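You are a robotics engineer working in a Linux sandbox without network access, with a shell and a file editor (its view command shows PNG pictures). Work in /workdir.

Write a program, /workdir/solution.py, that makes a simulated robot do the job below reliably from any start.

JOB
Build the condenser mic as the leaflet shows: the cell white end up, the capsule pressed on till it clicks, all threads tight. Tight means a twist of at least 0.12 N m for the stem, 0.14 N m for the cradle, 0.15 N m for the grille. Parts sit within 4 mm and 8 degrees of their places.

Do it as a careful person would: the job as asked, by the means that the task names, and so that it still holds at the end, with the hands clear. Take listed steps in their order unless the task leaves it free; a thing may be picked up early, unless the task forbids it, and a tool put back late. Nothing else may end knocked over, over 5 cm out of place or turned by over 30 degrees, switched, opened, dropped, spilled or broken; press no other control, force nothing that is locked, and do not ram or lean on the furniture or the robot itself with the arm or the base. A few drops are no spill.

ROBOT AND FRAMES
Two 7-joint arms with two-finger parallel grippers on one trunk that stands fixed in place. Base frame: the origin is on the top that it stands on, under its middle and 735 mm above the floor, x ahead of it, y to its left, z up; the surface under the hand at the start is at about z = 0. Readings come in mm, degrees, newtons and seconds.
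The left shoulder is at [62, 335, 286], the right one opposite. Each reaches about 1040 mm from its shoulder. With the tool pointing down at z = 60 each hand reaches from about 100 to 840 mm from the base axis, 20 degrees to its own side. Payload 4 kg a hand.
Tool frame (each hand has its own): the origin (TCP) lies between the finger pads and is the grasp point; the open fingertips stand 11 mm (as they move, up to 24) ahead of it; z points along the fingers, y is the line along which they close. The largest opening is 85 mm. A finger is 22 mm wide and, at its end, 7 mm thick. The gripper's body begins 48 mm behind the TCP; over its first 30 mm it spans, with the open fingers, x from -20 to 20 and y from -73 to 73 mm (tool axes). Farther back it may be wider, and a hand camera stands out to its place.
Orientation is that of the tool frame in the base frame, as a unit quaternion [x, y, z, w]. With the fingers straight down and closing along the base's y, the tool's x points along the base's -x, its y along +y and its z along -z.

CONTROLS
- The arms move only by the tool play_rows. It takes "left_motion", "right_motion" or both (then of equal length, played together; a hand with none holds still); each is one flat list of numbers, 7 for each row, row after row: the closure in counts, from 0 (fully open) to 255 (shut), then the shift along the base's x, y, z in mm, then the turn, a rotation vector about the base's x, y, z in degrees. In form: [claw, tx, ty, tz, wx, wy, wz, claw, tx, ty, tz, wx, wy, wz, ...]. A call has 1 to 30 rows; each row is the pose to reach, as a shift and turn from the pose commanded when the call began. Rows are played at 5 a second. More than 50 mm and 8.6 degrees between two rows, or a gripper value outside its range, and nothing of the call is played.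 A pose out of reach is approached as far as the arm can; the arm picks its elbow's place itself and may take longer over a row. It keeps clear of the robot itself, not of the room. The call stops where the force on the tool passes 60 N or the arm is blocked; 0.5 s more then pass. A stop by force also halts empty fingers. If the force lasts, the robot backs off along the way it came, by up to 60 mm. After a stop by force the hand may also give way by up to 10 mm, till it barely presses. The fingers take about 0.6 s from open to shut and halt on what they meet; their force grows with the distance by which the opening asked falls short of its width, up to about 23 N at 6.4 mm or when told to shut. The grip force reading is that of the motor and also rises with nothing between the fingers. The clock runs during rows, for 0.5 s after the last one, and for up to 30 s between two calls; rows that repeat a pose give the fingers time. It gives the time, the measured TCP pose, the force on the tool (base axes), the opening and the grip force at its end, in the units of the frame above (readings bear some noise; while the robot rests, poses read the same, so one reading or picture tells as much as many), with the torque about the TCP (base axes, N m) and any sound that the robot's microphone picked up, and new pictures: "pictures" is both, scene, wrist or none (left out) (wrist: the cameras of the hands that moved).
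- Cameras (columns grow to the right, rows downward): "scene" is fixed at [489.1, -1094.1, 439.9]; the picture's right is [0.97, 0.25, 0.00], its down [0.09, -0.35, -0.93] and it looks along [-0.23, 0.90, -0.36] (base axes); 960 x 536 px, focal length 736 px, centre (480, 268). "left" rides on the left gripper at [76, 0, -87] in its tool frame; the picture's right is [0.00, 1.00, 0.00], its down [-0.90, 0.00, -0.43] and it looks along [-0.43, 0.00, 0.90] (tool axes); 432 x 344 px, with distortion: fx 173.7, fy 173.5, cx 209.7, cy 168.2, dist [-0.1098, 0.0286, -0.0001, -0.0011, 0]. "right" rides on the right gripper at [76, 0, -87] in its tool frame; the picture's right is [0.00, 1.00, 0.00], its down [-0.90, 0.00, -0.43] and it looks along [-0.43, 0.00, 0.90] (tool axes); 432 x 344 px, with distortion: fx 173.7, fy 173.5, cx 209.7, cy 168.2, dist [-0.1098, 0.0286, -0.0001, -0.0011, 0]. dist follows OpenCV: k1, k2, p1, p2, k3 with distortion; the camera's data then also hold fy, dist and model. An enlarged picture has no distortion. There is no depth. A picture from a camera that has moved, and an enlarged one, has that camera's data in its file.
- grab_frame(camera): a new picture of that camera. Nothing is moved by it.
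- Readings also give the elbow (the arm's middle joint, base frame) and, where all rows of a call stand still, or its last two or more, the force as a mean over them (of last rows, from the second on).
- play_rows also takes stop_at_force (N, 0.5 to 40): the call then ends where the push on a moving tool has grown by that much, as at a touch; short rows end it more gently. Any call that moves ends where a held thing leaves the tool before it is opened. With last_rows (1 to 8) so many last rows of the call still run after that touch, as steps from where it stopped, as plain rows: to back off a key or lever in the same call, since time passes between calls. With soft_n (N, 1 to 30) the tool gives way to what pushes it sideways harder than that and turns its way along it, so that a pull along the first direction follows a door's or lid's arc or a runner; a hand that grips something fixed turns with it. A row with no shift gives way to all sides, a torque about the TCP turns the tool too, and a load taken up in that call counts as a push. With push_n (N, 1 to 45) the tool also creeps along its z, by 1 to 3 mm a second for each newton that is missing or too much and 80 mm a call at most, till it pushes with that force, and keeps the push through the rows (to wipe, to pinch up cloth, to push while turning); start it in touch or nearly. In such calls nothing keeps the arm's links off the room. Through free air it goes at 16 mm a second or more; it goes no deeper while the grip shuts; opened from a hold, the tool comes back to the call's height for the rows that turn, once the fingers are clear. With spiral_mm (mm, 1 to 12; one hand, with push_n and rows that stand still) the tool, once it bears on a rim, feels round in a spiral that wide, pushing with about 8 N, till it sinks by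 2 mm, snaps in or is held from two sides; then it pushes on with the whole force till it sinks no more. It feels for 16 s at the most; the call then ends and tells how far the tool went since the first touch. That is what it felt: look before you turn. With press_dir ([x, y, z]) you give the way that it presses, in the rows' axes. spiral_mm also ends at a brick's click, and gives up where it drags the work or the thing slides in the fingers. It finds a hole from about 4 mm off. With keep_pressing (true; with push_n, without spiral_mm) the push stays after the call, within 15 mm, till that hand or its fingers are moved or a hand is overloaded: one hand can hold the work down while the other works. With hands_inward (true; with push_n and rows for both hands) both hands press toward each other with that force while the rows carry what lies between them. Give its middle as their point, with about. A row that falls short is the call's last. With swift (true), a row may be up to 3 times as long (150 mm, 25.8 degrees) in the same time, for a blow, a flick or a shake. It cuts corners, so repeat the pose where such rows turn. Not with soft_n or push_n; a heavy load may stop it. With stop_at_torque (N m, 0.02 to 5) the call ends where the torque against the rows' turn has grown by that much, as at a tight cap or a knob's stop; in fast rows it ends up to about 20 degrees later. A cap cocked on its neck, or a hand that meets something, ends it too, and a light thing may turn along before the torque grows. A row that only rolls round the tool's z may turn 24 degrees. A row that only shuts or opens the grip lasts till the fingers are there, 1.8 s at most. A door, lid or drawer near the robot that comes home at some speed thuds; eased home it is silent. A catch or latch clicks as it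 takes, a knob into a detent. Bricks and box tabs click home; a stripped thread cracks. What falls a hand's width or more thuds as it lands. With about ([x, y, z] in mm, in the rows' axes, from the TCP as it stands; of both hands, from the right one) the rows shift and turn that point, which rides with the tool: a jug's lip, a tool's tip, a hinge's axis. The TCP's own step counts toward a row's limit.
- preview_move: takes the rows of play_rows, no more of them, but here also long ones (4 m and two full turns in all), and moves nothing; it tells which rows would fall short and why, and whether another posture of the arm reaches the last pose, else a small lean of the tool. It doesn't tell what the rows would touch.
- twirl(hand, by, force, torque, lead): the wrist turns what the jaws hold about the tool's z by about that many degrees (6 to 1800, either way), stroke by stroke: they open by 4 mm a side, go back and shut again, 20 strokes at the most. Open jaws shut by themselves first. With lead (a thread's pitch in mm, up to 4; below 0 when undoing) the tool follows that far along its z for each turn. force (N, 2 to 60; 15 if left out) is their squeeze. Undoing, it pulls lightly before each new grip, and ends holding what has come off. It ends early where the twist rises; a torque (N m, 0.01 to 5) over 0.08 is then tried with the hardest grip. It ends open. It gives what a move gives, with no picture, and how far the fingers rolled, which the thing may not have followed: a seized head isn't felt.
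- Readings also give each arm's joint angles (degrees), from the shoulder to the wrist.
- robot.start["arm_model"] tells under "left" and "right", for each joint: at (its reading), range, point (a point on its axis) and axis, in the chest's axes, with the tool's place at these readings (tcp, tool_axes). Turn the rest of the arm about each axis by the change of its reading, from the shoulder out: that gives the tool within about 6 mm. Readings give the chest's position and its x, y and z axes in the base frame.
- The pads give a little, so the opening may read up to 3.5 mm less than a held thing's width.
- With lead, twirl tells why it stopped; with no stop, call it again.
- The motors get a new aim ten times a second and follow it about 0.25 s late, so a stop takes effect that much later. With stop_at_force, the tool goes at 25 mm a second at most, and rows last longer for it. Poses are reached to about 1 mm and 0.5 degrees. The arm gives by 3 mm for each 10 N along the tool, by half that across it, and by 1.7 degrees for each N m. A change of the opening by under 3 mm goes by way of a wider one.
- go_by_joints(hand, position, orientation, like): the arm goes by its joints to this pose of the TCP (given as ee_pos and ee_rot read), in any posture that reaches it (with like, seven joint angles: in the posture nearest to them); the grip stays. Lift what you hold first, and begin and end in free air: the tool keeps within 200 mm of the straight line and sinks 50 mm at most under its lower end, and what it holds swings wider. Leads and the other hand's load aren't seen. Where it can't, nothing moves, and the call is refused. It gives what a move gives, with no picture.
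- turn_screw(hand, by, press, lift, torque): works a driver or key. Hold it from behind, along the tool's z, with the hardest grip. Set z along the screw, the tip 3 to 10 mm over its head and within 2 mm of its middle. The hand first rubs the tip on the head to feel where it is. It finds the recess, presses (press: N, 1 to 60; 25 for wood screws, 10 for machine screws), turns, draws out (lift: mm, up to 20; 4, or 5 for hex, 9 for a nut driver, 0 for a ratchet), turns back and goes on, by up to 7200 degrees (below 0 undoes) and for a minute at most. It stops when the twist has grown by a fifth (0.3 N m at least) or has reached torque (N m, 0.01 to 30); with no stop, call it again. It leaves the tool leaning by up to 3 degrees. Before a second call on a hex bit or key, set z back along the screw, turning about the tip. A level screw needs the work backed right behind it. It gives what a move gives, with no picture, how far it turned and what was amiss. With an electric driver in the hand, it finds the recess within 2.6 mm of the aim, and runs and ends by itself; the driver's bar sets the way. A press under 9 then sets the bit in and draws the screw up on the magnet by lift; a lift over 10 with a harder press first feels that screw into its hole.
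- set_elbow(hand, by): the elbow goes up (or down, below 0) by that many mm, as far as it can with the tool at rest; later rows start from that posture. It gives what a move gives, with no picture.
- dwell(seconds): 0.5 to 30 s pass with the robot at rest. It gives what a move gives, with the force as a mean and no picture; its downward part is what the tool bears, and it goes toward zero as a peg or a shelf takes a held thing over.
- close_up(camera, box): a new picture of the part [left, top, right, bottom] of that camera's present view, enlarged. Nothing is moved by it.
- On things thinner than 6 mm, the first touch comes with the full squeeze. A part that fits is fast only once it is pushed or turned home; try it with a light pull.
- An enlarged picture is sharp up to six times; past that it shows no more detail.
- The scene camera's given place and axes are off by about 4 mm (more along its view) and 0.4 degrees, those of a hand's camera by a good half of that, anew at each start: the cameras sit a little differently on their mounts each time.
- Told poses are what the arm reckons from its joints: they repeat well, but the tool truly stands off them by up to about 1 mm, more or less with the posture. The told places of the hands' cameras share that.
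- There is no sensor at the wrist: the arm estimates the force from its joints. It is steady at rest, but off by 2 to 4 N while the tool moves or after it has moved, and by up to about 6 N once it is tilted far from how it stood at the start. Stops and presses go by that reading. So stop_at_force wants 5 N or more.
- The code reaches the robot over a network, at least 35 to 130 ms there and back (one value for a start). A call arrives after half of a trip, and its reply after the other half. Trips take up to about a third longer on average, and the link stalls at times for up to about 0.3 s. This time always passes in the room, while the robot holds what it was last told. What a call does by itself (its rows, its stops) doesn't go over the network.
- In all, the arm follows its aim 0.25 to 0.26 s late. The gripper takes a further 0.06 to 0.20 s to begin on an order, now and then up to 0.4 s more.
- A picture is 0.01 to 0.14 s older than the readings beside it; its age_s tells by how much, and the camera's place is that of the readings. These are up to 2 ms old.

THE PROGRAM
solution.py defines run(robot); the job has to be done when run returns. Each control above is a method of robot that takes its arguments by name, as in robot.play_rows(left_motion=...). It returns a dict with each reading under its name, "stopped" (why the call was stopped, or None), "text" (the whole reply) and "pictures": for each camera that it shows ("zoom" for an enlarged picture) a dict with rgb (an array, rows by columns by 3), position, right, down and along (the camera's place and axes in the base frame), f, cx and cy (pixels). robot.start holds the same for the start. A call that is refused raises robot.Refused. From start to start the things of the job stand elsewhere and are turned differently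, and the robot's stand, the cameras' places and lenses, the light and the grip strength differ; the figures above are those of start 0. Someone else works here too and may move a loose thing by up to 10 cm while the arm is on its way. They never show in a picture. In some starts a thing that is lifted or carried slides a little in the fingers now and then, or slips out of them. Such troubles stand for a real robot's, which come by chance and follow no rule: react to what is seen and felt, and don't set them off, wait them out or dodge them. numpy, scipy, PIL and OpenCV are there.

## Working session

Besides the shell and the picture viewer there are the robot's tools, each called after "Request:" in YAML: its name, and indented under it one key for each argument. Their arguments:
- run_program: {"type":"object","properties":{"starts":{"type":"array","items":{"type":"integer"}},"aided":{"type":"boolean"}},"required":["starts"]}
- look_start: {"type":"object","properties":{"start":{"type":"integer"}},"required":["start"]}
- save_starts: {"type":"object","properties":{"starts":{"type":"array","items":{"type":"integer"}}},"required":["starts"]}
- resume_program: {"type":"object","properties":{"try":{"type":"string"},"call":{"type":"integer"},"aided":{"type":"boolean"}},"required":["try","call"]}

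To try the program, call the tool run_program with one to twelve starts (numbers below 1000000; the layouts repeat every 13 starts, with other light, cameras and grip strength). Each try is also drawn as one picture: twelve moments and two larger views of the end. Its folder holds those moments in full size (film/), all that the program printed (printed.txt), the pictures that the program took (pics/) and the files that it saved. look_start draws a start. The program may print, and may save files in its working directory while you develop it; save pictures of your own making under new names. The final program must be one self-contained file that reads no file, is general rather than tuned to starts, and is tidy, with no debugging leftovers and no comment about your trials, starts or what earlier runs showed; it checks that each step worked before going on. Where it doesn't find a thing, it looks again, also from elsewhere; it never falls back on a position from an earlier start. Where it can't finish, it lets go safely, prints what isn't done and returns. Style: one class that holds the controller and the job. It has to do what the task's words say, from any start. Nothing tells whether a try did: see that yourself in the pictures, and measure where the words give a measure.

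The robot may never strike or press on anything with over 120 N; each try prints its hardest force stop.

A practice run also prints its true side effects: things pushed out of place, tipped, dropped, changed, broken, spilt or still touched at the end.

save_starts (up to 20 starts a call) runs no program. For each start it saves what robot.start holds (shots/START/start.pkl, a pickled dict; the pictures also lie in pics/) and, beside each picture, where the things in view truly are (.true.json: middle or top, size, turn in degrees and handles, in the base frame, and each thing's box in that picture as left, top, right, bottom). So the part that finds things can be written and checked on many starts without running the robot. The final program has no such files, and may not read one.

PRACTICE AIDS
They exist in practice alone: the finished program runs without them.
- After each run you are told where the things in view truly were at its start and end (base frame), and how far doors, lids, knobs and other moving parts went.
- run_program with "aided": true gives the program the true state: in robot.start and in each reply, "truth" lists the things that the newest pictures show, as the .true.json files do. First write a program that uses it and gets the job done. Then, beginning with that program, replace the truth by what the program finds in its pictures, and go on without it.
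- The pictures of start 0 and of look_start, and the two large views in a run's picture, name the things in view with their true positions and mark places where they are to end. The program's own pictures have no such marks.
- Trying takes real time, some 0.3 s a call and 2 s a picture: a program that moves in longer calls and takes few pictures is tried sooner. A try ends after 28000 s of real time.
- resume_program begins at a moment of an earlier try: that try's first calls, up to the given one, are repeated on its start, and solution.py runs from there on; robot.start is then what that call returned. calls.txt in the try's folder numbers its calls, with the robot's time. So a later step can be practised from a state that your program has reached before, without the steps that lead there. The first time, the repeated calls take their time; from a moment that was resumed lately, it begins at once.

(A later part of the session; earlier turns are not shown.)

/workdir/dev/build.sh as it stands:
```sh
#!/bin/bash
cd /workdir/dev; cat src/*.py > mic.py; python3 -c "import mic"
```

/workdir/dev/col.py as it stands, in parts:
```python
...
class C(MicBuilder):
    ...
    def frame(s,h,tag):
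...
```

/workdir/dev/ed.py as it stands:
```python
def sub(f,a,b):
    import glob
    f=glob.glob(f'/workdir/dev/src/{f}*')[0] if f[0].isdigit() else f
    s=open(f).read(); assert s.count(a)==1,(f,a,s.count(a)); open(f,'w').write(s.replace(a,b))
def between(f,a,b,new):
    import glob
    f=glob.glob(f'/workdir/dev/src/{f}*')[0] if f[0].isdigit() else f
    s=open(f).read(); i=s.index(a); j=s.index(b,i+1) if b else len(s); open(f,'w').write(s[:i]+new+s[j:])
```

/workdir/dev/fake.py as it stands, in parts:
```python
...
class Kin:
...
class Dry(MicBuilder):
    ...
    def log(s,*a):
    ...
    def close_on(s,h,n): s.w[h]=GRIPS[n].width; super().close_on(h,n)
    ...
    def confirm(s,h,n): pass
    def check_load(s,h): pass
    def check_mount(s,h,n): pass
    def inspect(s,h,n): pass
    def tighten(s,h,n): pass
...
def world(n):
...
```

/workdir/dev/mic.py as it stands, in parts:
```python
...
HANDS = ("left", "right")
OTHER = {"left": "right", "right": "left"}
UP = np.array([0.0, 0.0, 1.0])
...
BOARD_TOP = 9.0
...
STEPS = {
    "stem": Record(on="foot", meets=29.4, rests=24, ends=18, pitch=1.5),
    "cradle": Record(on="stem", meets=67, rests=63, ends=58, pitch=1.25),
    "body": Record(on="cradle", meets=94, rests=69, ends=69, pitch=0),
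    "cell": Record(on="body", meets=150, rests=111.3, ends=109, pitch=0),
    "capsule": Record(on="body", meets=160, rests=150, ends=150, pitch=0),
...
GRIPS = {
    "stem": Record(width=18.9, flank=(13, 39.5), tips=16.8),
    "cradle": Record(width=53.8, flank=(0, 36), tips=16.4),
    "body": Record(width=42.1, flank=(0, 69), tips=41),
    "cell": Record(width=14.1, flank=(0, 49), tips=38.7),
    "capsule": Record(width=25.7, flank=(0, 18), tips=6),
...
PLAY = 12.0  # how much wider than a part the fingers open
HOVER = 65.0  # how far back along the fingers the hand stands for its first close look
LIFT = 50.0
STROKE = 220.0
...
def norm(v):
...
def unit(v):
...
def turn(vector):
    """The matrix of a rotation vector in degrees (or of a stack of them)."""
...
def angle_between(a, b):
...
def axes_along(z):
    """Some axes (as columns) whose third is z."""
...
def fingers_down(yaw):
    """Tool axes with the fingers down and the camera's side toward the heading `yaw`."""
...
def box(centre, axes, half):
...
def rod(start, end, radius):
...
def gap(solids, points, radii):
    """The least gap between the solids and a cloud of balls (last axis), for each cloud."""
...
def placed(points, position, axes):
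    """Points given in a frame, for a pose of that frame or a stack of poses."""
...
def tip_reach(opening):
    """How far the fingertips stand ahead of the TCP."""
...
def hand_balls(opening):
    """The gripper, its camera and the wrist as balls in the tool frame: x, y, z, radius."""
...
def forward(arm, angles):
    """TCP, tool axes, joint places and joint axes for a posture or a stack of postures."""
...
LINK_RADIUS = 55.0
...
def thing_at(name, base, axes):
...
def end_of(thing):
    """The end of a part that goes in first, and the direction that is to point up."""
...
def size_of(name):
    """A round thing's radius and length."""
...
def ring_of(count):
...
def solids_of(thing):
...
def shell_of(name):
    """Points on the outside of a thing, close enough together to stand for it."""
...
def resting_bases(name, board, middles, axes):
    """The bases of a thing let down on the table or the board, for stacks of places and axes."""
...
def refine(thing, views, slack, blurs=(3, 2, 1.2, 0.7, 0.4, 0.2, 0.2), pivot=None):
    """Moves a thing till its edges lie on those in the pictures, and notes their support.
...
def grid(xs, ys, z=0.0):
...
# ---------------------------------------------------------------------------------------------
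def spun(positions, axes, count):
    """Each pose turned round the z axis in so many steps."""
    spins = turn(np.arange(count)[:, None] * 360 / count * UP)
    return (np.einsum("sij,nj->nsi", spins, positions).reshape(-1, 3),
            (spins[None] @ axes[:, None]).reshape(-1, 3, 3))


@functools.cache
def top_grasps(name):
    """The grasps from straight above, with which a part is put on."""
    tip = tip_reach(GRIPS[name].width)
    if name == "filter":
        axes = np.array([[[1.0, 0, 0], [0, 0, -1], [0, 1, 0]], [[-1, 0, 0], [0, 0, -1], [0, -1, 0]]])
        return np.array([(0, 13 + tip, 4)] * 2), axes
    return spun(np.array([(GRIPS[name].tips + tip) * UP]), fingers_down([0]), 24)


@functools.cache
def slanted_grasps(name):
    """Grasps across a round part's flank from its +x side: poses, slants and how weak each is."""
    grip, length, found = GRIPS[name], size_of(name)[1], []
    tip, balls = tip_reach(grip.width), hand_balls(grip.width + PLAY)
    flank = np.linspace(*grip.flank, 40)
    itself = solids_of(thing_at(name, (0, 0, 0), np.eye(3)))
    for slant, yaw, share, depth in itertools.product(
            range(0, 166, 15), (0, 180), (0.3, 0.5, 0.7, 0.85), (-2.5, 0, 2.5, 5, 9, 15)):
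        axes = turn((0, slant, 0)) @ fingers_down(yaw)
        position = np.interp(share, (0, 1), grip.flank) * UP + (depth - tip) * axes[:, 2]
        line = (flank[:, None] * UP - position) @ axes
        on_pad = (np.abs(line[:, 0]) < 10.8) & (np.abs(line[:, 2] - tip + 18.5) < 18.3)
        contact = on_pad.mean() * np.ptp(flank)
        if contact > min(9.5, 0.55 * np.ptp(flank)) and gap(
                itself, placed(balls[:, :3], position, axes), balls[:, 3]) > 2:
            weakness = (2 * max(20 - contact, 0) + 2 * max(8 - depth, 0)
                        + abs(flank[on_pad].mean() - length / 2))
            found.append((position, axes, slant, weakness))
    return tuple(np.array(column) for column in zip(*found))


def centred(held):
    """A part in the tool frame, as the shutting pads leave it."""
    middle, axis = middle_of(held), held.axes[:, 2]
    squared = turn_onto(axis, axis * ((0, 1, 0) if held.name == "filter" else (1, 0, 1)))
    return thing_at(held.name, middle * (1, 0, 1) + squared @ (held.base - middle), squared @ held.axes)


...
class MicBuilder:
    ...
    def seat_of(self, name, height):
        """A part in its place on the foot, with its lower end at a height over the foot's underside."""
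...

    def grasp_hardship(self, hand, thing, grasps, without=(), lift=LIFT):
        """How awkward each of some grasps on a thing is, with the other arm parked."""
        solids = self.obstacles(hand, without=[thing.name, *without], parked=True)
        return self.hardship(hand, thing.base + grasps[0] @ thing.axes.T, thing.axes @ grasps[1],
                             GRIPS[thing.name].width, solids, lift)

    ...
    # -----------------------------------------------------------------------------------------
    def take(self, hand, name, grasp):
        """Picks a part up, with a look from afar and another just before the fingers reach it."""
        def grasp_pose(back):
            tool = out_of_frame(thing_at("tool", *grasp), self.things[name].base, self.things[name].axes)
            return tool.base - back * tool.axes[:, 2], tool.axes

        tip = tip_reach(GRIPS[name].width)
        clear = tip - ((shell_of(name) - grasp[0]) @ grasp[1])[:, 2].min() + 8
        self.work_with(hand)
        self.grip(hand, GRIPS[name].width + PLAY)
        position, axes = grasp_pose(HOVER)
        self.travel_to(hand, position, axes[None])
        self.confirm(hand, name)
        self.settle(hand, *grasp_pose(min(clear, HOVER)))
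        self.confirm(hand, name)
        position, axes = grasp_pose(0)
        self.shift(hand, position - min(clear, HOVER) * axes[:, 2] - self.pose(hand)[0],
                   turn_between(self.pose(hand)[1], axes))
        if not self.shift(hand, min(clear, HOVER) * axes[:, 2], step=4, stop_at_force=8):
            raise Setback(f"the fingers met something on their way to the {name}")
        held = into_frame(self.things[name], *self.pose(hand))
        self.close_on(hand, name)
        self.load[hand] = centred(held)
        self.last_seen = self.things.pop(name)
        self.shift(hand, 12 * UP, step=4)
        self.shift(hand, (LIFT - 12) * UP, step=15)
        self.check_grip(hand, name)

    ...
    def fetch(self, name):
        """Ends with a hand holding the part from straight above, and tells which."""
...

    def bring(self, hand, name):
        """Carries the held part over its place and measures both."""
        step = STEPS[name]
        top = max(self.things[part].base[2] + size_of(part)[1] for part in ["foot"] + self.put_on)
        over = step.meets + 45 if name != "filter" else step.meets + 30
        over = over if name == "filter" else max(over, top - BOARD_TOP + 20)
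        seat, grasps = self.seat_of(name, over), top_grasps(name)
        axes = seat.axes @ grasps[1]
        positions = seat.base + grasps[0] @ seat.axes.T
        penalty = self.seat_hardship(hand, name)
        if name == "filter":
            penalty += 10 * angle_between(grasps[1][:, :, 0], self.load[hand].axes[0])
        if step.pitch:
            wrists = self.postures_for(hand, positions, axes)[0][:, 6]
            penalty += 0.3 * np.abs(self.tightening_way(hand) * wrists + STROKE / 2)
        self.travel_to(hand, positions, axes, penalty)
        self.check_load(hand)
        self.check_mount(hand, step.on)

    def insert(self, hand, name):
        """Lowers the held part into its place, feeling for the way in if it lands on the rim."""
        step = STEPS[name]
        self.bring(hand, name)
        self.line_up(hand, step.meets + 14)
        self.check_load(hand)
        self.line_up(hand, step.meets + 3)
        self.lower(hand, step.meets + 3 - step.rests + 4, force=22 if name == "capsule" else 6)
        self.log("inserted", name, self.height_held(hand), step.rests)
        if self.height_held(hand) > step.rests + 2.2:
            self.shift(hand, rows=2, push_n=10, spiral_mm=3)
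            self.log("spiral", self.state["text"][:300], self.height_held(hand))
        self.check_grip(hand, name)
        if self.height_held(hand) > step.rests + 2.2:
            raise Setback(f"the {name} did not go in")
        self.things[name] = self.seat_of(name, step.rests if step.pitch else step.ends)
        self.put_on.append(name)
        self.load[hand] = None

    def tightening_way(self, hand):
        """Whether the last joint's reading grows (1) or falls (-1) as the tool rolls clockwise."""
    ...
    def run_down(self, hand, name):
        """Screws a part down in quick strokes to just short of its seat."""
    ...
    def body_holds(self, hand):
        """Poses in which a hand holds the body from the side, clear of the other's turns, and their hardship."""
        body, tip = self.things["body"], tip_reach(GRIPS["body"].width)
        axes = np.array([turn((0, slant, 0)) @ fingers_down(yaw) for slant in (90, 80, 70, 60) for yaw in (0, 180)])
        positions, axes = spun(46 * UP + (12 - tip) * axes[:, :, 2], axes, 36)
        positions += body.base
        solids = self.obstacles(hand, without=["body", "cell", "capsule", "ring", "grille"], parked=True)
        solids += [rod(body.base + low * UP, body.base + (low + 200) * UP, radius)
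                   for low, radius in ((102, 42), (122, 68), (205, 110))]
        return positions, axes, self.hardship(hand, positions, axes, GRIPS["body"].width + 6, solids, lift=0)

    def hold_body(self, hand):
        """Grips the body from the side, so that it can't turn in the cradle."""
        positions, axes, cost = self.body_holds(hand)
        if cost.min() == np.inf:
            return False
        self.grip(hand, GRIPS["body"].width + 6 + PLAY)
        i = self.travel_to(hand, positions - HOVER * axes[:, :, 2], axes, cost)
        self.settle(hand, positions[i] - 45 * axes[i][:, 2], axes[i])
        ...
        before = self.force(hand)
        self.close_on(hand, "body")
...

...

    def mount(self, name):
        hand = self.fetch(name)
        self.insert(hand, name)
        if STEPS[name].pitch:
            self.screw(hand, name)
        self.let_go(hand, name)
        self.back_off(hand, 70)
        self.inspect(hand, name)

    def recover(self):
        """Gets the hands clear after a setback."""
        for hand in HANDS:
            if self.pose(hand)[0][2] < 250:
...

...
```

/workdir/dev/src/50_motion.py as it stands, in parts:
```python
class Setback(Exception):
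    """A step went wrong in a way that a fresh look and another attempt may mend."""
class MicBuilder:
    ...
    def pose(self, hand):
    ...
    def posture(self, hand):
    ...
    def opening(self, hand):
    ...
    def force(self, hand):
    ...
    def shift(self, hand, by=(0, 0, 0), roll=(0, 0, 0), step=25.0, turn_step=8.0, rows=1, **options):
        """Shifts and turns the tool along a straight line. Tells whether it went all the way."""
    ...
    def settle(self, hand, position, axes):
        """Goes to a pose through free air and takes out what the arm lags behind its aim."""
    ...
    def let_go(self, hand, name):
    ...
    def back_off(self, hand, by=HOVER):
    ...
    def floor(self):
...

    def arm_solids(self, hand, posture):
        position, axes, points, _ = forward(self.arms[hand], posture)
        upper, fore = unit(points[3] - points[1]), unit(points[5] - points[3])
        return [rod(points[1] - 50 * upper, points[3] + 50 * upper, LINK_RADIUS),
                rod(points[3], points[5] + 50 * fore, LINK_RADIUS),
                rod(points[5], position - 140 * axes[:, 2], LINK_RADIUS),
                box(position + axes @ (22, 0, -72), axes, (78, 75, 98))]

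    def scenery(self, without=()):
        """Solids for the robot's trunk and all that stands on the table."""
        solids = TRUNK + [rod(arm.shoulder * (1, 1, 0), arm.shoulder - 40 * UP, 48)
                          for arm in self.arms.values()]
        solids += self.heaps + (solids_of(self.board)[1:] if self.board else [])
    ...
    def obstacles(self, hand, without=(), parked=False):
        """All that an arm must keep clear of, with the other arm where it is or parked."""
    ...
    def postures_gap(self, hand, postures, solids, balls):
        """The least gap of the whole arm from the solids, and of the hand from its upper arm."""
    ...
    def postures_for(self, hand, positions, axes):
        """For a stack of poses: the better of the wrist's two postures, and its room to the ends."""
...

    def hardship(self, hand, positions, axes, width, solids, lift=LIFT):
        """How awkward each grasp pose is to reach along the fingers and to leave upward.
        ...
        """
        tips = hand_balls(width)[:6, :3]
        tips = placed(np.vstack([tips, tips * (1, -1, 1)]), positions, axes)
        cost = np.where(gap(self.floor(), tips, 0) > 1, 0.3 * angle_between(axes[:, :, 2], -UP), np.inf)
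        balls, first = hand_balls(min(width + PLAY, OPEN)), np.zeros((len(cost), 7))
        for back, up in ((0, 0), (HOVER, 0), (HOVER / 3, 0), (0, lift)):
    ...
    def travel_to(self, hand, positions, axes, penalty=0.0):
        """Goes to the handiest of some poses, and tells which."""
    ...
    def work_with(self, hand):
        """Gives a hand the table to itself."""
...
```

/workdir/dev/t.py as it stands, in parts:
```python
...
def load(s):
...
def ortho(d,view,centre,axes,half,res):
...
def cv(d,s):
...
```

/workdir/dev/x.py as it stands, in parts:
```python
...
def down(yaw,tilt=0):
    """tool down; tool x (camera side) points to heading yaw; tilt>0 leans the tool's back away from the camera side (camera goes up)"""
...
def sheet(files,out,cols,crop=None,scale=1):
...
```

```bash
cd /workdir/dev; export OMP_NUM_THREADS=1 OPENBLAS_NUM_THREADS=1; python3 - <<'E'
from ed import *
between('48','def spun','def centred','''def spun(positions, axes, count):
    """Each pose turned round the z axis in so many steps, along a new last axis of the stack."""
    spins = turn(np.arange(count)[:, None] * 360 / count * UP)
    return np.einsum("sij,...j->...si", spins, positions), spins @ axes[..., None, :, :]


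def on_thing(thing, positions, axes):
    """Poses given in a thing's frame, in the base frame."""
    return thing.base + positions @ thing.axes.T, thing.axes @ axes


@functools.cache
def top_grasps(name):
    """The grasps from above with which a part is put on. Only a thread needs them quite straight."""
    tip = tip_reach(GRIPS[name].width)
    if name == "filter":
        axes = np.array([[[1.0, 0, 0], [0, 0, -1], [0, 1, 0]], [[-1, 0, 0], [0, 0, -1], [0, -1, 0]]])
        return np.array([(0, 13 + tip, 4)] * 2), axes
    axes = turn([(0, slant, 0) for slant in ((0,) if STEPS[name].pitch else (0, -12, 12))]) @ fingers_down(0)
    positions, axes = spun(GRIPS[name].tips * UP - tip * axes[:, :, 2], axes, 24)
    return positions.reshape(-1, 3), axes.reshape(-1, 3, 3)


@functools.cache
def slanted_grasps(name):
    """Grasps across a round part's flank from its +x side, and how weak each is.

    Each row has one direction of the hand; its columns are places of the pads on the flank.
    """
    grip, length = GRIPS[name], size_of(name)[1]
    tip, balls = tip_reach(grip.width), hand_balls(grip.width + PLAY)
    heights, depths = grid(np.interp((0.3, 0.5, 0.7, 0.85), (0, 1), grip.flank),
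                           (-2.5, 0, 2.5, 5, 9, 15)).reshape(-1, 3).T[:2, :, None]
    axes = np.array([[turn((0, slant, 0)) @ fingers_down(yaw)] * len(depths)
                     for slant in np.arange(0, 181, 7.5) for yaw in (0, 180)])
    positions = heights * UP + (depths - tip) * axes[..., 2]
    flank = np.linspace(*grip.flank, 40)
    line = (flank[:, None] * UP - positions[..., None, :]) @ axes
    on_pad = (np.abs(line[..., 0]) < 10.8) & (np.abs(line[..., 2] - tip + 18.5) < 18.3)
    contact = on_pad.mean(-1) * np.ptp(flank)
    off_balance = np.abs(on_pad @ flank / np.maximum(on_pad.sum(-1), 1) - length / 2)
    free = gap(solids_of(thing_at(name, (0, 0, 0), np.eye(3))), placed(balls[:, :3], positions, axes), balls[:, 3])
    weakness = 2 * np.maximum(20 - contact, 0) + 2 * np.maximum(8 - depths[:, 0], 0) + off_balance
    return positions, axes, np.where((contact > min(9.5, 0.55 * np.ptp(flank))) & (free > 2), weakness, np.inf)


''')
between('50','    def arm_solids','    def scenery','''    def arm_solids(self, hand, posture):
        position, axes, points, _ = forward(self.arms[hand], posture)
        upper, fore = unit(points[3] - points[1]), unit(points[5] - points[3])
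        spread = self.opening(hand) / 2
        blocks = [((0, 0, -3), (12, spread + 14, 27)), ((0, 0, -55), (20, max(spread + 35, 60), 40)),
                  ((22, 0, -125), (76, 48, 42))]
        return [rod(points[1] - 50 * upper, points[3] + 50 * upper, LINK_RADIUS),
                rod(points[3], points[5] + 50 * fore, LINK_RADIUS),
                rod(points[5], position - 140 * axes[:, 2], LINK_RADIUS),
                *(box(position + axes @ centre, axes, half) for centre, half in blocks)]

''')
sub('50','''    def hardship(self''','''    def tips_gap(self, positions, axes, width):
        """How far the fingertips stay over the table and the board, in a stack of poses."""
        tips = hand_balls(width)[:6, :3]
        return gap(self.floor(), placed(np.vstack([tips, tips * (1, -1, 1)]), positions, axes), 0)

    def hardship(self''')
sub('50','''        tips = hand_balls(width)[:6, :3]
        tips = placed(np.vstack([tips, tips * (1, -1, 1)]), positions, axes)
        cost = np.where(gap(self.floor(), tips, 0) > 1, 0.3 * angle_between(axes[:, :, 2], -UP), np.inf)
''','''        cost = np.where(self.tips_gap(positions, axes, width) > 1, 0.3 * angle_between(axes[:, :, 2], -UP), np.inf)
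''')
between('70','    def grasp_hardship','    # ----','''    def grasp_hardship(self, hand, thing, grasps, without=()):
        """How awkward each of a stack of grasps on a thing is, with the other arm parked."""
        solids = self.obstacles(hand, without=[thing.name, *without], parked=True)
        positions, axes = on_thing(thing, *grasps)
        return self.hardship(hand, positions.reshape(-1, 3), axes.reshape(-1, 3, 3),
                             GRIPS[thing.name].width, solids).reshape(positions.shape[:-1])

    def pick_cost(self, hand, thing, grasps):
        """How awkward each of a stack of grasps is, and how far the arms have to go for it."""
        postures = self.postures_for(hand, *on_thing(thing, *grasps))[0]
        return (self.grasp_hardship(hand, thing, grasps) + 20 * (hand != self.hand)
                + 0.05 * np.abs(postures - self.posture(hand)).max(1))

    def seat_hardship(self, hand, name, grasps):
        """How awkward each of a stack of grasps is when the part is put on."""
        mic = [] if name == "filter" else ["foot"] + self.put_on
        return self.grasp_hardship(hand, self.seat_of(name, STEPS[name].ends), grasps, mic)

    def direct_plans(self, thing):
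        """Plans to take an upright part from above with a hand that can also put it on."""
        plans, grasps = [], top_grasps(thing.name)
        for hand in HANDS if end_of(thing)[1][2] > 0.997 else ():
            at_seat = self.seat_hardship(hand, thing.name, grasps)
            if thing.name != "filter":
                at_seat = np.repeat(at_seat.reshape(-1, 24).min(1), 24)
                at_seat[24:] += 25
            if thing.name == "grille":
                at_seat += min(self.body_holds(OTHER[hand])[2].min(), 200)
            cost = self.pick_cost(hand, thing, grasps) + at_seat
            plans.append(Record(cost=cost.min(), hand=hand, grasp=[part[cost.argmin()] for part in grasps], goal=None))
        return [plan for plan in plans if plan.cost < np.inf]

    def free_spots(self, name):
        """Open places on the board, the roomiest first, from where a hand can put the part on."""
        spots = placed(grid(np.arange(-220, 221, 20), (-45, -20, 5, 30), BOARD_TOP).reshape(-1, 3),
                       self.board.base, self.board.axes)
        room = np.minimum(gap(self.scenery(without=[name]), spots[:, None] + [[0, 0, 10], [0, 0, 60]], 0), 85)
        room -= norm(spots - self.board.base) / 20
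        chosen = []
        for spot in spots[np.argsort(-room)][:np.sum(room > 35)]:
            if all(norm(spot - other) > 65 for other in chosen) and len(chosen) < 5:
                if self.direct_plans(thing_at(name, spot, np.eye(3))):
                    chosen.append(spot)
        return chosen

    def moving_plans(self, thing, spots, directions):
        """Plans, the best first, to take a round part and set it on a spot with its axis in some direction."""
        name, width = thing.name, GRIPS[thing.name].width
        goals = [thing_at(name, resting_bases(name, self.board, spot, axes), axes)
                 for spot in spots for axes in axes_along(directions)]
        positions, axes, weakness = slanted_grasps(name)
        over_goal = self.tips_gap(*on_thing(goals[0], *spun(positions, axes, 4)), width).max(-1, keepdims=True)
        positions, axes = spun(positions, axes, 48)
        over = np.minimum(self.tips_gap(*on_thing(thing, positions, axes), width), over_goal)
        weakness = np.where(over > 1, weakness[..., None] + 4 * np.maximum(3 - over, 0), np.inf)
        rows, spins = np.nonzero(np.isfinite(weakness.min(1)))
        chosen = rows, weakness.argmin(1)[rows, spins], spins
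        grasps, plans = (positions[chosen], axes[chosen]), []
        for hand in HANDS if len(rows) else ():
            pick = self.pick_cost(hand, thing, grasps) + weakness[chosen]
            ranked = np.argsort(pick)[:np.isfinite(pick).sum()]
            best = ranked[np.unique(rows[ranked], return_index=True)[1]]
            unspun = [part[rows[best], chosen[1][best], 0] for part in (positions, axes)]
            for goal in goals if len(best) else ():
                cost = pick[best, None] + self.grasp_hardship(hand, goal, spun(*unspun, 12))
                i, spin = np.unravel_index(cost.argmin(), cost.shape)
                turned = goal.axes @ turn((30 * spin - 7.5 * spins[best[i]]) * UP)
                plans.append(Record(cost=cost.min(), hand=hand, grasp=[part[best[i]] for part in grasps],
                                    goal=thing_at(name, goal.base, turned)))
        return sorted((plan for plan in plans if plan.cost < np.inf), key=lambda plan: plan.cost)

    def turning_plan(self, thing, spots, moves):
        """The first of at most so many moves that leave a part upright on a free spot, or None."""
        directions = (UP[None], ring_of(8) @ self.board.axes.T, -UP[None])[moves - 1]
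        best = None
        for plan in self.moving_plans(thing, spots, directions)[:8]:
            then = Record(cost=0) if moves == 1 else self.turning_plan(plan.goal, spots, moves - 1)
            plan.cost += then.cost + 30 * (moves > 1) if then else np.inf
            best = plan if plan.cost < (best.cost if best else np.inf) else best
            if best and moves != 2:
                break
        return best

    def plan_for(self, name):
        """How to take a part: to put it on at once, or to stand it up on a free spot first."""
        thing = self.things[name]
        plans = self.direct_plans(thing)
        spots = [] if plans or name == "filter" else self.free_spots(name)
        for moves in (1, 2, 3):
            if spots and not plans:
                plans += filter(None, [self.turning_plan(thing, spots, moves)])
        if not plans:
            raise Setback(f"no hand can take the {name} where it is")
        return min(plans, key=lambda plan: plan.cost)

''')
between('80','        seat, grasps = self.seat_of(name, over)','        if step.pitch:','''        held = self.load[hand]
        grasps = spun(-held.base @ held.axes, held.axes.T, 1 if name == "filter" else 24)
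        positions, axes = on_thing(self.seat_of(name, over), *grasps)
        penalty = np.minimum(self.seat_hardship(hand, name, grasps), 1e3)
''')
sub('80','''        positions, axes = spun(46 * UP + (12 - tip) * axes[:, :, 2], axes, 36)
        positions += body.base
''','''        positions, axes = spun(46 * UP + (12 - tip) * axes[:, :, 2], axes, 36)
        positions, axes = body.base + positions.reshape(-1, 3), axes.reshape(-1, 3, 3)
''')
sub('80','positions - HOVER * axes[:, :, 2], axes, cost)','positions - 90 * axes[:, :, 2], axes, cost)')
E
./build.sh; (timeout 570 python3 fake.py 0 1 2 3 4 5 > o1.txt 2>&1 & timeout 570 python3 fake.py 6 7 8 9 10 11 12 > o2.txt 2>&1; wait); cat o1.txt o2.txt | grep -v -E "(stem|cradle|body|cell|capsule|ring|filter) .*tilt [012] slant 9?0  t" | uniq | sed 's/array//g'
```

```text
== 0 rrr
  body    left  cost 73 tilt 12 slant 12  t=0.1
  grille  right cost 93 tilt 21 slant 68 ('-> ', ([180., -45.,   9.]), ([0., 0., 1.])) t=2.7
  grille  right cost 73 tilt 0 slant 0  t=0.2
   route [[ 64.  -5.   0.  35.   0.  15. -79.]
 [ 86.  62.   0. 141. 144.  98. -13.]] [[ 210.   25. 1196.]
 [ 274. -154.  141.]] [124.71  29.39]
      159.72329859441902 [996.18 426.75   9.  ] [3000  500 3000]
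      29.38645331054387 [-29.   0.  96.] [98 36 13]
   SETBACK no clear way for the left arm
  done 7 moves 43 95s
== 1 rrr
  body    left  cost 42 tilt 12 slant 12  t=0.1
  grille  right cost 27 tilt 15 slant 15 ('-> ', ([-160.,    5.,    9.]), ([0., 0., 1.])) t=3.3
  grille  right cost 71 tilt 0 slant 0  t=0.2
   route [[ 63.  -5.   0.  35.   0.  15. -78.]
 [ 86.  62.   0. 141. 145.  98. -13.]] [[ 210.   26. 1196.]
 [ 275. -153.  141.]] [124.75  29.95]
      159.25293765254185 [995.92 429.24   9.  ] [3000  500 3000]
      29.94615123469262 [-29.   0.  96.] [98 36 13]
   SETBACK no clear way for the left arm
  done 7 moves 44 66s
== 2 rrr
  stem    right cost 37 tilt 23 slant 23 ('-> ', ([-140.,   30.,    9.]), ([0., 0., 1.])) t=2.0
  cell    right cost 107 tilt 12 slant 12  t=0.1
  grille  right cost 70 tilt 0 slant 0  t=0.3
   route [[ 64.  -5.   0.  35.   0.  15. -63.]
 [ 86.  62.   0. 141. 145.  98. -13.]] [[ 210.   26. 1196.]
 [ 274. -153.  141.]] [124.74  29.68]
      161.17843988314132 [997.1  427.82   9.  ] [3000  500 3000]
      29.683575120191477 [-29.   0.  96.] [98 36 13]
   SETBACK no clear way for the left arm
  done 7 moves 39 88s
== 3 rrr
  stem    right cost 163 tilt 21 slant 90 ('-> ', ([-177.,  -12.,   19.]), ([1., 0., 0.])) t=9.3
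  stem    right cost 92 tilt 23 slant 68 ('-> ', ([180., -20.,   9.]), ([0., 0., 1.])) t=1.1
  grille  right cost 40 tilt 23 slant 38 ('-> ', ([-160.,    5.,    9.]), ([0., 0., 1.])) t=3.2
  grille  left  cost 72 tilt 0 slant 0  t=0.2
   holding 40.41599120006044 [-0.17  0.97 -0.17] [0. 0. 0.] [-32.35  60.53  -0.   114.81 -47.14  83.15  -3.46]
  done 8 moves 54 17s
== 4 rrr
  stem    right cost 47 tilt 38 slant 38 ('-> ', ([180., -20.,   9.]), ([0., 0., 1.])) t=1.7
  cell    left  cost 57 tilt 12 slant 12  t=0.1
  capsule right cost 278 tilt 8 slant 172 ('-> ', ([-220.,   30.,   28.]), ([ 0.,  0., -1.])) t=11.9
  capsule left  cost 228 tilt 45 slant 135 ('-> ', ([-153.,   12.,   22.]), ([-1., -0.,  0.])) t=10.1
  capsule left  cost 79 tilt 30 slant 60 ('-> ', ([-220.,  -45.,    9.]), ([0., 0., 1.])) t=1.5
  grille  right cost 38 tilt 30 slant 30 ('-> ', ([-160.,    5.,    9.]), ([0., 0., 1.])) t=2.7
  grille  left  cost 72 tilt 0 slant 0  t=0.2
   holding 40.51198981770557 [-0.17  0.97 -0.17] [0. 0. 0.] [-39.67  60.43  -0.   116.44 -40.01  82.39  -2.03]
  done 8 moves 82 33s
== 5 rrr
  cradle  right cost 45 tilt 20 slant 38 ('-> ', ([-120.,   30.,    9.]), ([0., 0., 1.])) t=1.9
  cell    right cost 50 tilt 12 slant 12  t=0.1
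  capsule left  cost 73 tilt 12 slant 12  t=0.1
  grille  right cost 71 tilt 0 slant 0  t=0.3
   route [[ 64.  -5.   0.  35.   0.  15. -85.]
 [ 86.  62.   0. 141. 144.  98. -13.]] [[ 209.   25. 1196.]
 [ 274. -153.  141.]] [124.74  29.27]
      158.60482688926356 [994.72 428.57   9.  ] [3000  500 3000]
      29.273088168326154 [-29.   0.  96.] [98 36 13]
   SETBACK no clear way for the left arm
  done 7 moves 38 53s
== 6 rrr
  cell    right cost 58 tilt 30 slant 30 ('-> ', ([-160.,    5.,    9.]), ([0., 0., 1.])) t=2.1
  capsule right cost 90 tilt 41 slant 53 ('-> ', ([-160.,    5.,    9.]), ([0., 0., 1.])) t=2.1
   SETBACK no hand can take the ring where it is
  done 5 moves 37 24s
== 7 lll
  grille  left  cost 39 tilt 15 slant 15 ('-> ', ([180., -45.,   9.]), ([0., 0., 1.])) t=3.2
  grille  left  cost 66 tilt 0 slant 0  t=0.2
   holding 50.171991678286744 [-0.63  0.75 -0.17] [0. 0. 0.] [ 20.64  60.56  -0.   114.43 -69.87  81.69  -4.8 ]
  done 8 moves 52 8s
== 8 rrr
  cell    left  cost 155 tilt 8 slant 90 ('-> ', ([-238.,  -63.,   16.]), ([1., 0., 0.])) t=7.3
  cell    left  cost 105 tilt 30 slant 60 ('-> ', ([-220.,  -45.,    9.]), ([0., 0., 1.])) t=1.4
  capsule right cost 73 tilt 22 slant 22 ('-> ', ([-160.,    5.,    9.]), ([0., 0., 1.])) t=2.1
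  grille  right cost 85 tilt 0 slant 0  t=0.3
   route [[ 64.  -5.   0.  35.   0.  15. -79.]
 [ 86.  62.   0. 141. 144.  98. -13.]] [[ 209.   25. 1196.]
 [ 273. -154.  141.]] [124.74  29.05]
      157.78330909063595 [994.18 427.78   9.  ] [3000  500 3000]
      29.047063913640343 [-29.   0.  96.] [98 36 13]
   SETBACK no clear way for the left arm
  done 7 moves 51 103s
== 9 rrr
  grille  left  cost 74 tilt 0 slant 0  t=0.3
   holding 40.415344912034314 [-0.17  0.97 -0.17] [0. 0. 0.] [-32.36  60.5   -0.   114.88 -47.13  83.12  -3.43]
  done 8 moves 40 4s
== 10 rrr
  cradle  right cost 35 tilt 15 slant 15 ('-> ', ([-140.,   30.,    9.]), ([0., 0., 1.])) t=2.2
  grille  right cost 68 tilt 0 slant 0  t=0.2
   route [[ 64.  -5.   0.  35.   0.  15.  11.]
 [ 86.  62.   0. 141. 144.  98. -13.]] [[ 209.   25. 1196.]
 [ 272. -153.  141.]] [124.72  28.91]
      156.6192748909566 [992.43 429.46   9.  ] [3000  500 3000]
      28.90988612439388 [-29.   0.  96.] [98 36 13]
   SETBACK no clear way for the left arm
  done 7 moves 38 91s
== 11 rrr
  cradle  right cost 51 tilt 30 slant 30 ('-> ', ([-120.,   30.,    9.]), ([0., 0., 1.])) t=1.8
  cell    left  cost 157 tilt 9 slant 98 ('-> ', ([-178.,  -13.,   16.]), ([1., 0., 0.])) t=9.7
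  cell    left  cost 93 tilt 30 slant 60 ('-> ', ([-220.,  -45.,    9.]), ([0., 0., 1.])) t=1.7
  capsule right cost 91 tilt 22 slant 22 ('-> ', ([-220.,   30.,    9.]), ([0., 0., 1.])) t=1.7
  grille  right cost 34 tilt 22 slant 22 ('-> ', ([-220.,   30.,    9.]), ([0., 0., 1.])) t=3.5
  grille  left  cost 73 tilt 0 slant 0  t=0.3
   holding 40.50269283404197 [-0.17  0.97 -0.17] [0. 0. 0.] [-39.67  60.47  -0.   116.2  -40.    82.55  -2.18]
  done 8 moves 69 23s
== 12 rrr
  stem    right cost 169 tilt 23 slant 82 ('-> ', ([-140.,    5.,   19.]), ([0.7, 0.7, 0. ])) t=9.2
  stem    right cost 83 tilt 15 slant 75 ('-> ', ([180., -20.,   9.]), ([0., 0., 1.])) t=1.1
  grille  right cost 72 tilt 0 slant 0  t=0.2
   holding 79.51509534757486 [ 0.17 -0.97 -0.17] [0. 0. 0.] [  48.12   60.64    0.    125.52 -148.54   85.25    3.26]
  filter  right cost 19 tilt 3 slant 90  t=0.0
  done 8 moves 60 19s
```

```bash
cd /workdir/dev; export OMP_NUM_THREADS=1 OPENBLAS_NUM_THREADS=1; python3 - <<'E'
from ed import *
sub('70','''            if thing.name == "grille":
                at_seat += min(self.body_holds(OTHER[hand])[2].min(), 200)
''','')
between('70','        plans = self.direct_plans(thing)\n        spots','        if not plans:\n            raise','''        plans = self.direct_plans(thing)
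        if name != "filter" and all(plan.cost > 70 for plan in plans) and (spots := self.free_spots(name)):
            plans += filter(None, [self.turning_plan(thing, spots, 1)])
            for moves in (2, 3):
                plans = plans or list(filter(None, [self.turning_plan(thing, spots, moves)]))
''')
sub('70','plan.cost += then.cost + 30 * (moves > 1) if then else np.inf','plan.cost += then.cost + 20 if then else np.inf')
between('80','    def bring','    def insert','''    def travel_over_seat(self, hand, name, grasps, height):
        """Goes to the handiest of some grasps on a part, as if that stood at a height over its place."""
        positions, axes = on_thing(self.seat_of(name, height), *grasps)
        penalty = np.minimum(self.seat_hardship(hand, name, grasps), 1e3)
        if STEPS[name].pitch:
            wrists = self.postures_for(hand, positions, axes)[0][:, 6]
            penalty += 0.3 * np.abs(self.tightening_way(hand) * wrists + STROKE / 2)
        return self.travel_to(hand, positions, axes, penalty)

    def bring(self, hand, name):
        """Carries the held part over its place and measures both."""
        step, held = STEPS[name], self.load[hand]
        grasps = spun(-held.base @ held.axes, held.axes.T, 1 if name == "filter" else 24)
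        self.travel_over_seat(hand, name, grasps, step.meets + (30 if name == "filter" else 45))
        self.check_load(hand)
        self.check_mount(hand, step.on)

''')
between('80','    def hold_body','    def inspect','''    def hold_body(self):
        """Has a hand grip the body from the side, so that it can't turn in the cradle. Tells which."""
        holds = {hand: self.body_holds(hand) for hand in HANDS}
        costs = {hand: holds[hand][2].min() + self.seat_hardship(OTHER[hand], "grille", top_grasps("grille")).min()
                 for hand in HANDS}
        hand = min(HANDS, key=costs.get)
        if costs[hand] == np.inf:
            raise Setback("no hand can hold the body")
        positions, axes, cost = holds[hand]
        self.work_with(hand)
        self.grip(hand, GRIPS["body"].width + 6 + PLAY)
        i = self.travel_to(hand, positions - HOVER * axes[:, :, 2], axes, cost)
        self.reach_in(hand, "body", positions[i], axes[i], 45)
        before = self.force(hand)
        self.close_on(hand, "body")
        self.log("holding", hand, costs, axes[i][:, 2], self.force(hand) - before, self.posture(hand))
        return hand

    def regrip(self, hand, name):
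        """Takes hold, from above, of a part that is on the foot already."""
        self.grip(hand, GRIPS[name].width + PLAY)
        grasps = [part[:24] for part in top_grasps(name)]
        i = self.travel_over_seat(hand, name, grasps, STEPS[name].rests + HOVER)
        self.check_mount(hand, STEPS[name].on)
        height = self.things[name].base[2] - self.things["foot"].base[2]
        self.reach_in(hand, name, *on_thing(self.seat_of(name, height), grasps[0][i], grasps[1][i]), 35)
        self.close_on(hand, name)

    def screw(self, hand, name):
        self.run_down(hand, name)
        self.tighten(hand, name)
        twist = self.twist(hand)
        self.let_go(hand, name)
        self.log("release", twist - self.twist(hand))
        self.things[name] = self.seat_of(name, STEPS[name].ends)

    def screw_grille(self):
        """One hand holds the body while the other screws the grille down."""
        holder = self.hold_body()
        turner = OTHER[holder]
        self.regrip(turner, "grille")
        self.screw(turner, "grille")
        self.back_off(turner)
        self.inspect(turner, "grille")
        self.let_go(holder, "body")
        self.work_with(holder)
        self.back_off(holder)

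''')
between('80','    def mount','    def recover','''    def mount(self, name):
        hand = self.fetch(name)
        self.insert(hand, name)
        if name in ("stem", "cradle"):
            self.screw(hand, name)
        self.let_go(hand, name)
        self.back_off(hand)
        self.inspect(hand, name)
        if name == "grille":
            self.screw_grille()

''')
between('70','        self.settle(hand, *grasp_pose(min','        held = into_frame','''        self.settle(hand, *grasp_pose(clear))
        self.confirm(hand, name)
        self.reach_in(hand, name, *grasp_pose(0), clear)
''')
sub('70','''        clear = tip - ((shell_of(name) - grasp[0]) @ grasp[1])[:, 2].min() + 8
''','''        clear = min(tip - ((shell_of(name) - grasp[0]) @ grasp[1])[:, 2].min() + 8, HOVER)
''')
sub('70','''    def take(self''','''    def reach_in(self, hand, name, position, axes, back):
        """Lines the open fingers up some way back from a grasp pose, and feels their way there."""
        self.settle(hand, position - back * axes[:, 2], axes)
        if not self.shift(hand, back * axes[:, 2], step=4, stop_at_force=8):
            self.shift(hand, -1.5 * axes[:, 2])
            if norm(self.pose(hand)[0] - position) > 3.5:
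                raise Setback(f"the fingers met something on their way to the {name}")

    def take(self''')
sub('50','''    def hardship(self, hand, positions, axes, width, solids, lift=LIFT):''','''    def hardship(self, hand, positions, axes, width, solids, lift=LIFT):''')
E
./build.sh; cat > dbg.py <<'E'
from fake import *
n=6
r=Kin(n); m=Dry(r); r.m=m; W=world(n); m.board=W['board']; m.things=W['things']; m.heaps=W['heaps']; m.hand='right'
for k in ('stem','cradle','body','cell','capsule'): m.things[k]=m.seat_of(k,STEPS[k].ends); m.put_on.append(k)
T=m.things['ring']; P,A=on_thing(T,*top_grasps('ring')); h='right'; so=m.obstacles(h,['ring'],True)
q,room=m.postures_for(h,P,A); free=m.postures_gap(h,q,so,hand_balls(55)); H=m.grasp_hardship(h,T,top_grasps('ring'))
for i in np.flatnonzero(room>-3):
    G=[m.postures_gap(h,q[i][None],[x],hand_balls(55))[0] for x in so]; j=np.argmin(G)
    print(i,q[i].round(),room[i].round(),free[i].round(1),H[i],so[j].half)
E
python3 dbg.py; (timeout 570 python3 fake.py 0 1 2 5 > o1.txt 2>&1 & timeout 570 python3 fake.py 7 8 9 12 > o2.txt 2>&1; wait); cat o1.txt o2.txt | grep -v -E "(stem|cradle|body|cell|capsule|ring|filter|grille) .*tilt [012] slant 9?0  t" | uniq | sed 's/array//g; s/np.float64//g'
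```

```text
29 [-50.  29.  -0. 145. 142. -16. -18.] -3.0 1.7 inf [ 7 26  4]
30 [-47.  29.  -0. 143. 154. -19. -17.] -1.0 2.2 inf [ 7 26  4]
31 [-44.  30.  -0. 141. 162. -21. -14.] -2.0 1.7 inf [ 7 26  4]
37 [ -22.   30.   -0.  142. -158.  -20.   16.] 0.0 -7.1 inf [36. 36.  4.]
38 [ -19.   29.   -0.  144. -148.  -17.   18.] -2.0 -4.0 inf [36. 36.  4.]
48 [-26.  30.  -0. 140.  14.  22.  12.] 2.0 -32.3 inf [36. 36.  4.]
49 [-23.  30.  -0. 142.  22.  20.  16.] 0.0 -34.6 inf [36. 36.  4.]
50 [-20.  29.  -0. 144.  32.  17.  18.] -2.0 -30.7 inf [36. 36.  4.]
66 [-48.  29.  -0. 143. -26.  19. -17.] -1.0 2.2 inf [ 7 26  4]
67 [-44.  30.  -0. 141. -17.  21. -14.] 1.0 1.7 inf [ 7 26  4]
68 [-41.  30.  -0. 139. -10.  22.  -9.] 3.0 3.1 inf [ 7 26  4]
69 [-37.  30.  -0. 139.  -4.  23.  -4.] 3.0 4.6 inf [36. 36.  4.]
70 [-33.  30.  -0. 138.   2.  23.   2.] 4.0 -18.7 inf [36. 36.  4.]
71 [-30.  30.  -0. 139.   8.  23.   7.] 3.0 -28.2 inf [36. 36.  4.]
== 0 rrr
  body    right cost 63 tilt 30 slant 30 ('-> ', ([-160.,    5.,    9.]), ([0., 0., 1.])) t=4.0
  grille  right cost 113 tilt 21 slant 68 ('-> ', ([180., -45.,   9.]), ([0., 0., 1.])) t=1.6
   holding right {'left': (58.720086239410016), 'right': (44.386027448224375)} [ 0.49 -0.85 -0.17] [0. 0. 0.] [ 72.06  60.5   -0.   114.72  47.43  83.21   3.56]
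   SETBACK the left arm finds no clear pose
  done 7 moves 53 11s
== 1 rrr
  body    left  cost 42 tilt 12 slant 12  t=0.2
  grille  right cost 47 tilt 15 slant 15 ('-> ', ([-160.,    5.,    9.]), ([0., 0., 1.])) t=3.2
   holding right {'left': (58.55991319663429), 'right': (44.38262321955094)} [ 0.49 -0.85 -0.17] [0. 0. 0.] [ 71.91  60.54  -0.   114.57  47.56  83.29   3.66]
   SETBACK the left arm finds no clear pose
  done 7 moves 46 8s
== 2 rrr
  stem    right cost 57 tilt 23 slant 23 ('-> ', ([-140.,   30.,    9.]), ([0., 0., 1.])) t=2.6
  cell    left  cost 64 tilt 30 slant 30 ('-> ', ([-220.,  -45.,    9.]), ([0., 0., 1.])) t=3.7
   holding right {'left': (58.696946907534425), 'right': (44.36236424879612)} [ 0.49 -0.85 -0.17] [0. 0. 0.] [ 72.04  60.52  -0.   114.46  47.42  83.39   3.77]
   SETBACK the left arm finds no clear pose
  done 7 moves 44 11s
== 5 rrr
  cradle  right cost 65 tilt 20 slant 38 ('-> ', ([-120.,   30.,    9.]), ([0., 0., 1.])) t=2.8
  cell    right cost 50 tilt 12 slant 12  t=0.2
  capsule left  cost 73 tilt 12 slant 12  t=3.6
   holding right {'left': (58.755682312926616), 'right': (44.37261284864138)} [ 0.49 -0.85 -0.17] [0. 0. 0.] [ 72.09  60.52  -0.   114.65  47.39  83.25   3.61]
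   SETBACK the left arm finds no clear pose
  done 7 moves 40 10s
== 7 lll
  grille  left  cost 59 tilt 15 slant 15 ('-> ', ([180., -45.,   9.]), ([0., 0., 1.])) t=3.3
   holding left {'left': (46.714407959992315), 'right': (53.748729323676095)} [-0.34 -0.93 -0.17] [0. 0. 0.] [ -3.8   62.92   0.   135.74 -70.39  73.04  17.83]
  done 8 moves 53 10s
== 8 rrr
  cell    left  cost 165 tilt 8 slant 90 ('-> ', ([-238.,  -63.,   16.]), ([1., 0., 0.])) t=11.1
  cell    left  cost 125 tilt 30 slant 60 ('-> ', ([-220.,  -45.,    9.]), ([0., 0., 1.])) t=1.8
  capsule right cost 93 tilt 22 slant 22 ('-> ', ([-160.,    5.,    9.]), ([0., 0., 1.])) t=2.2
   holding right {'left': (58.798190515505915), 'right': (44.3756075499966)} [ 0.49 -0.85 -0.17] [0. 0. 0.] [ 72.1   60.52  -0.   114.77  47.38  83.18   3.52]
   SETBACK the left arm finds no clear pose
  done 7 moves 54 22s
== 9 rrr
   holding right {'left': (58.804985722199554), 'right': (44.3669636558139)} [-0.17  0.97 -0.17] [0. 0. 0.] [-32.36  60.5   -0.   114.88 -47.13  83.12  -3.43]
  done 8 moves 45 4s
== 12 rrr
  stem    right cost 179 tilt 23 slant 82 ('-> ', ([-140.,    5.,   19.]), ([0.7, 0.7, 0. ])) t=10.8
  stem    right cost 103 tilt 15 slant 75 ('-> ', ([180., -20.,   9.]), ([0., 0., 1.])) t=1.4
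   holding right {'left': (58.8598077662433), 'right': (44.36398005515462)} [ 0.49 -0.85 -0.17] [0. 0. 0.] [ 72.14  60.51  -0.   114.63  47.32  83.27   3.63]
   SETBACK the left arm finds no clear pose
  done 7 moves 50 17s
```

```bash
cd /workdir/dev; export OMP_NUM_THREADS=1 OPENBLAS_NUM_THREADS=1; python3 - <<'E'
from ed import *
sub('80','''                   for low, radius in ((102, 42), (122, 68), (205, 110))]
''','''                   for low, radius in ((102, 42), (122, 68), (205, 110))]
        above = self.postures_for(OTHER[hand], body.base + np.outer((130, 200), UP), fingers_down([0, 0]))[0]
        solids += [rod(*forward(self.arms[OTHER[hand]], posture)[2][[joint, joint + 2]], LINK_RADIUS + 40)
                   for posture in above for joint in (1, 3)]
''')
E
./build.sh; cat >> dbg.py <<'E'
print()
for sl in (10,12,15,20):
  for az in range(40,80,5):
    a=m.board.axes@turn(az*UP)@turn((0,sl,0))@fingers_down(180); p=T.base-0.5*UP-22*a[:,2]; o=[]
    for back,up in((0,0),(22,0),(65,0),(0,50)):
        q,room=m.postures_for(h,(p-back*a[:,2]+up*UP)[None],a[None]); G=[m.postures_gap(h,q,[x],hand_balls(55))[0] for x in so]; j=np.argmin(G); o.append(f'{room[0]:4.0f}{G[j]:6.1f}({so[j].half[0]:.0f})')
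    print(sl,az,*o)
E
python3 dbg.py | tail -32; timeout 570 python3 fake.py 1 7 | grep -v -E "(stem|cradle|body|cell|capsule|ring|filter|grille) .*tilt [012] slant 9?0  t" | uniq | sed 's/array//g; s/np.float64//g'
```

```text
10 40  -14   3.1(7)  -15   9.4(36)  -16   4.6(36)  -16  11.8(36)
10 45  -16   4.7(7)  -17  11.0(36)  -18   5.7(36)  -17  13.7(36)
10 50  -18   6.9(7)  -18  13.1(36)  -19   7.3(36)  -19  16.0(36)
10 55  -20   9.1(7)  -20  10.6(36)  -20   9.5(36)  -20  14.6(36)
10 60  -18   7.8(36)  -19   5.2(36)  -19   8.9(36)  -19  10.1(36)
10 65  -16   5.2(36)  -17   0.4(36)  -18   3.3(36)  -18   6.4(36)
10 70  -14   1.6(36)  -16  -3.4(36)  -17  -1.9(36)  -16   2.6(36)
10 75  -12  -1.1(36)  -14  -5.5(36)  -14  -6.2(36)  -14  -0.3(36)
12 40  -14   3.1(7)  -15   6.7(36)  -16   1.0(36)  -16   9.7(36)
12 45  -16   4.7(7)  -17   8.1(36)  -17   1.7(36)  -17  11.3(36)
12 50  -18   6.9(7)  -18   9.9(36)  -19   3.0(36)  -18  13.4(36)
12 55  -20   5.5(36)  -20   8.4(36)  -20   4.8(36)  -20  13.0(36)
12 60  -18   3.2(36)  -19   3.6(36)  -19   7.1(36)  -19   8.0(36)
12 65  -16   1.2(36)  -17  -2.2(36)  -18   1.1(36)  -18   3.6(36)
12 70  -14  -0.8(36)  -15  -7.2(36)  -17  -5.1(36)  -16  -0.8(36)
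12 75  -12  -4.3(36)  -14 -10.3(36)  -15 -10.7(36)  -15  -4.3(36)
15 40  -14   3.1(7)  -15   2.8(36)  -16  -4.4(36)  -15   6.4(36)
15 45  -16   4.7(7)  -16   3.7(36)  -17  -4.2(36)  -17   7.7(36)
15 50  -18   3.2(36)  -18   5.2(36)  -19  -3.4(36)  -18   9.5(36)
15 55  -20  -0.2(36)  -20   3.2(36)  -20  -2.0(36)  -20  11.4(36)
15 60  -18  -3.3(36)  -19  -0.5(36)  -19  -0.1(36)  -19   5.6(36)
15 65  -16  -6.1(36)  -17  -3.9(36)  -18   0.3(36)  -17   0.2(36)
15 70  -14  -8.5(36)  -15 -10.6(36)  -16  -6.8(36)  -16  -5.4(36)
15 75  -12 -10.4(36)  -14 -16.4(36)  -15 -13.8(36)  -14 -10.0(36)
20 40  -14   3.1(7)  -15  -2.4(36)  -16 -13.0(36)  -15   1.1(36)
20 45  -16   2.4(36)  -16  -3.2(36)  -17 -13.8(36)  -17   1.9(36)
20 50  -18  -2.7(36)  -18  -2.5(36)  -18 -13.8(36)  -18   3.2(36)
20 55  -20  -7.7(36)  -20  -3.8(36)  -20 -13.2(36)  -20   5.1(36)
20 60  -18 -12.4(36)  -19  -8.3(36)  -19 -11.9(36)  -19   2.5(36)
20 65  -16 -16.8(36)  -17 -13.3(36)  -17 -10.0(36)  -17  -3.0(36)
20 70  -14 -20.7(36)  -15 -18.1(36)  -16  -8.3(36)  -16  -9.7(36)
20 75  -12 -23.9(36)  -13 -22.5(36)  -15 -12.8(36)  -14 -16.8(36)
== 1 rrr
  body    left  cost 42 tilt 12 slant 12  t=0.1
  grille  right cost 47 tilt 15 slant 15 ('-> ', ([-160.,    5.,    9.]), ([0., 0., 1.])) t=2.4
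   holding right {'left': (58.55991319663429), 'right': (44.38262321955094)} [ 0.    0.98 -0.17] [0. 0. 0.] [-37.72  60.43  -0.   122.4  -52.7   78.29   2.28]
  done 8 moves 55 6s
== 7 lll
  grille  left  cost 59 tilt 15 slant 15 ('-> ', ([180., -45.,   9.]), ([0., 0., 1.])) t=2.9
   holding left {'left': (46.714407959992315), 'right': (53.748729323676095)} [-0.34 -0.93 -0.17] [0. 0. 0.] [ -3.8   62.92   0.   135.74 -70.39  73.04  17.83]
  done 8 moves 53 8s
```

```bash
cd /workdir/dev; export OMP_NUM_THREADS=1 OPENBLAS_NUM_THREADS=1; sed -i 's/@fingers_down(180); p=/@fingers_down(0); p=/; s/for sl in (10,12,15,20)/for sl in (8,10,12,15)/; s/range(40,80,5)/range(40,70,5)/' dbg.py; python3 dbg.py | tail -24; python3 - <<'E'
from t import *
D=load(22); ims=[]
for s in (22,23,14):
  for d in load(s)['data']:
    if d['tag']=='near_ring':
        v=cv(d,s); B=pickle.load(open(f'worlds/{s%13}.pkl','rb'))['board']; r=refine(thing_at('ring',B.base+B.axes@(245,-45,17),B.axes),[v],(3,3,.1,0,0,0))
        ims.append(ortho(d,v,r.base,B.axes,40,.2))
sheet(ims,'/workdir/pics/bar.png',3)
E
```

```text
8 40   -1   3.1(7)    1  12.1(36)    5   8.2(36)    2  14.0(36)
8 45   -0  -0.7(36)    1   9.1(36)    5   9.7(36)    3  16.1(36)
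8 50   -0  -7.9(36)    1   2.7(36)    5  11.7(36)    3  18.6(36)
8 55   -0 -15.1(36)    1  -3.4(36)    5  14.1(36)    3  11.6(36)
8 60   -0 -22.1(36)    1  -9.2(36)    5  12.5(36)    3   4.2(36)
8 65   -0 -29.0(36)    1 -14.7(36)    5   5.0(36)    3  -3.3(36)
10 40    1   3.1(7)    3   9.4(36)    7   4.6(36)    4  11.8(36)
10 45    2   1.6(36)    3  11.0(36)    7   5.7(36)    4  13.7(36)
10 50    2  -5.8(36)    3   4.5(36)    7   7.3(36)    4  16.0(36)
10 55    2 -13.1(36)    3  -2.2(36)    7   9.4(36)    4  13.1(36)
10 60    2 -20.6(36)    3  -8.7(36)    7  12.0(36)    4   5.5(36)
10 65    2 -28.0(36)    3 -15.0(36)    7   7.0(36)    4  -2.4(36)
12 40    3   3.1(7)    5   6.7(36)    9   0.9(36)    6   9.6(36)
12 45    3   4.6(36)    5   8.0(36)    9   1.7(36)    6  11.3(36)
12 50    4  -3.0(36)    5   6.5(36)    9   3.0(36)    6  13.4(36)
12 55    4 -10.7(36)    5  -0.7(36)    9   4.8(36)    6  14.8(36)
12 60    4 -18.7(36)    5  -7.7(36)    9   7.1(36)    6   6.9(36)
12 65    4 -26.4(36)    5 -14.0(36)    9   9.7(36)    6  -1.2(36)
15 40    6   3.1(7)    8   2.7(36)   12  -4.4(36)    8   6.4(36)
15 45    6   4.7(7)    8   3.7(36)   12  -4.2(36)    9   7.7(36)
15 50    6   1.6(36)    8   5.1(36)   12  -3.4(36)    9   9.5(36)
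15 55    7  -6.4(36)    8   2.9(36)   13  -2.0(36)    9  11.8(36)
15 60    7 -13.9(36)    8  -3.8(36)   13  -0.1(36)    9   9.2(36)
15 65    6 -19.7(36)    8  -9.4(36)   12   2.3(36)    9   1.4(36)
```

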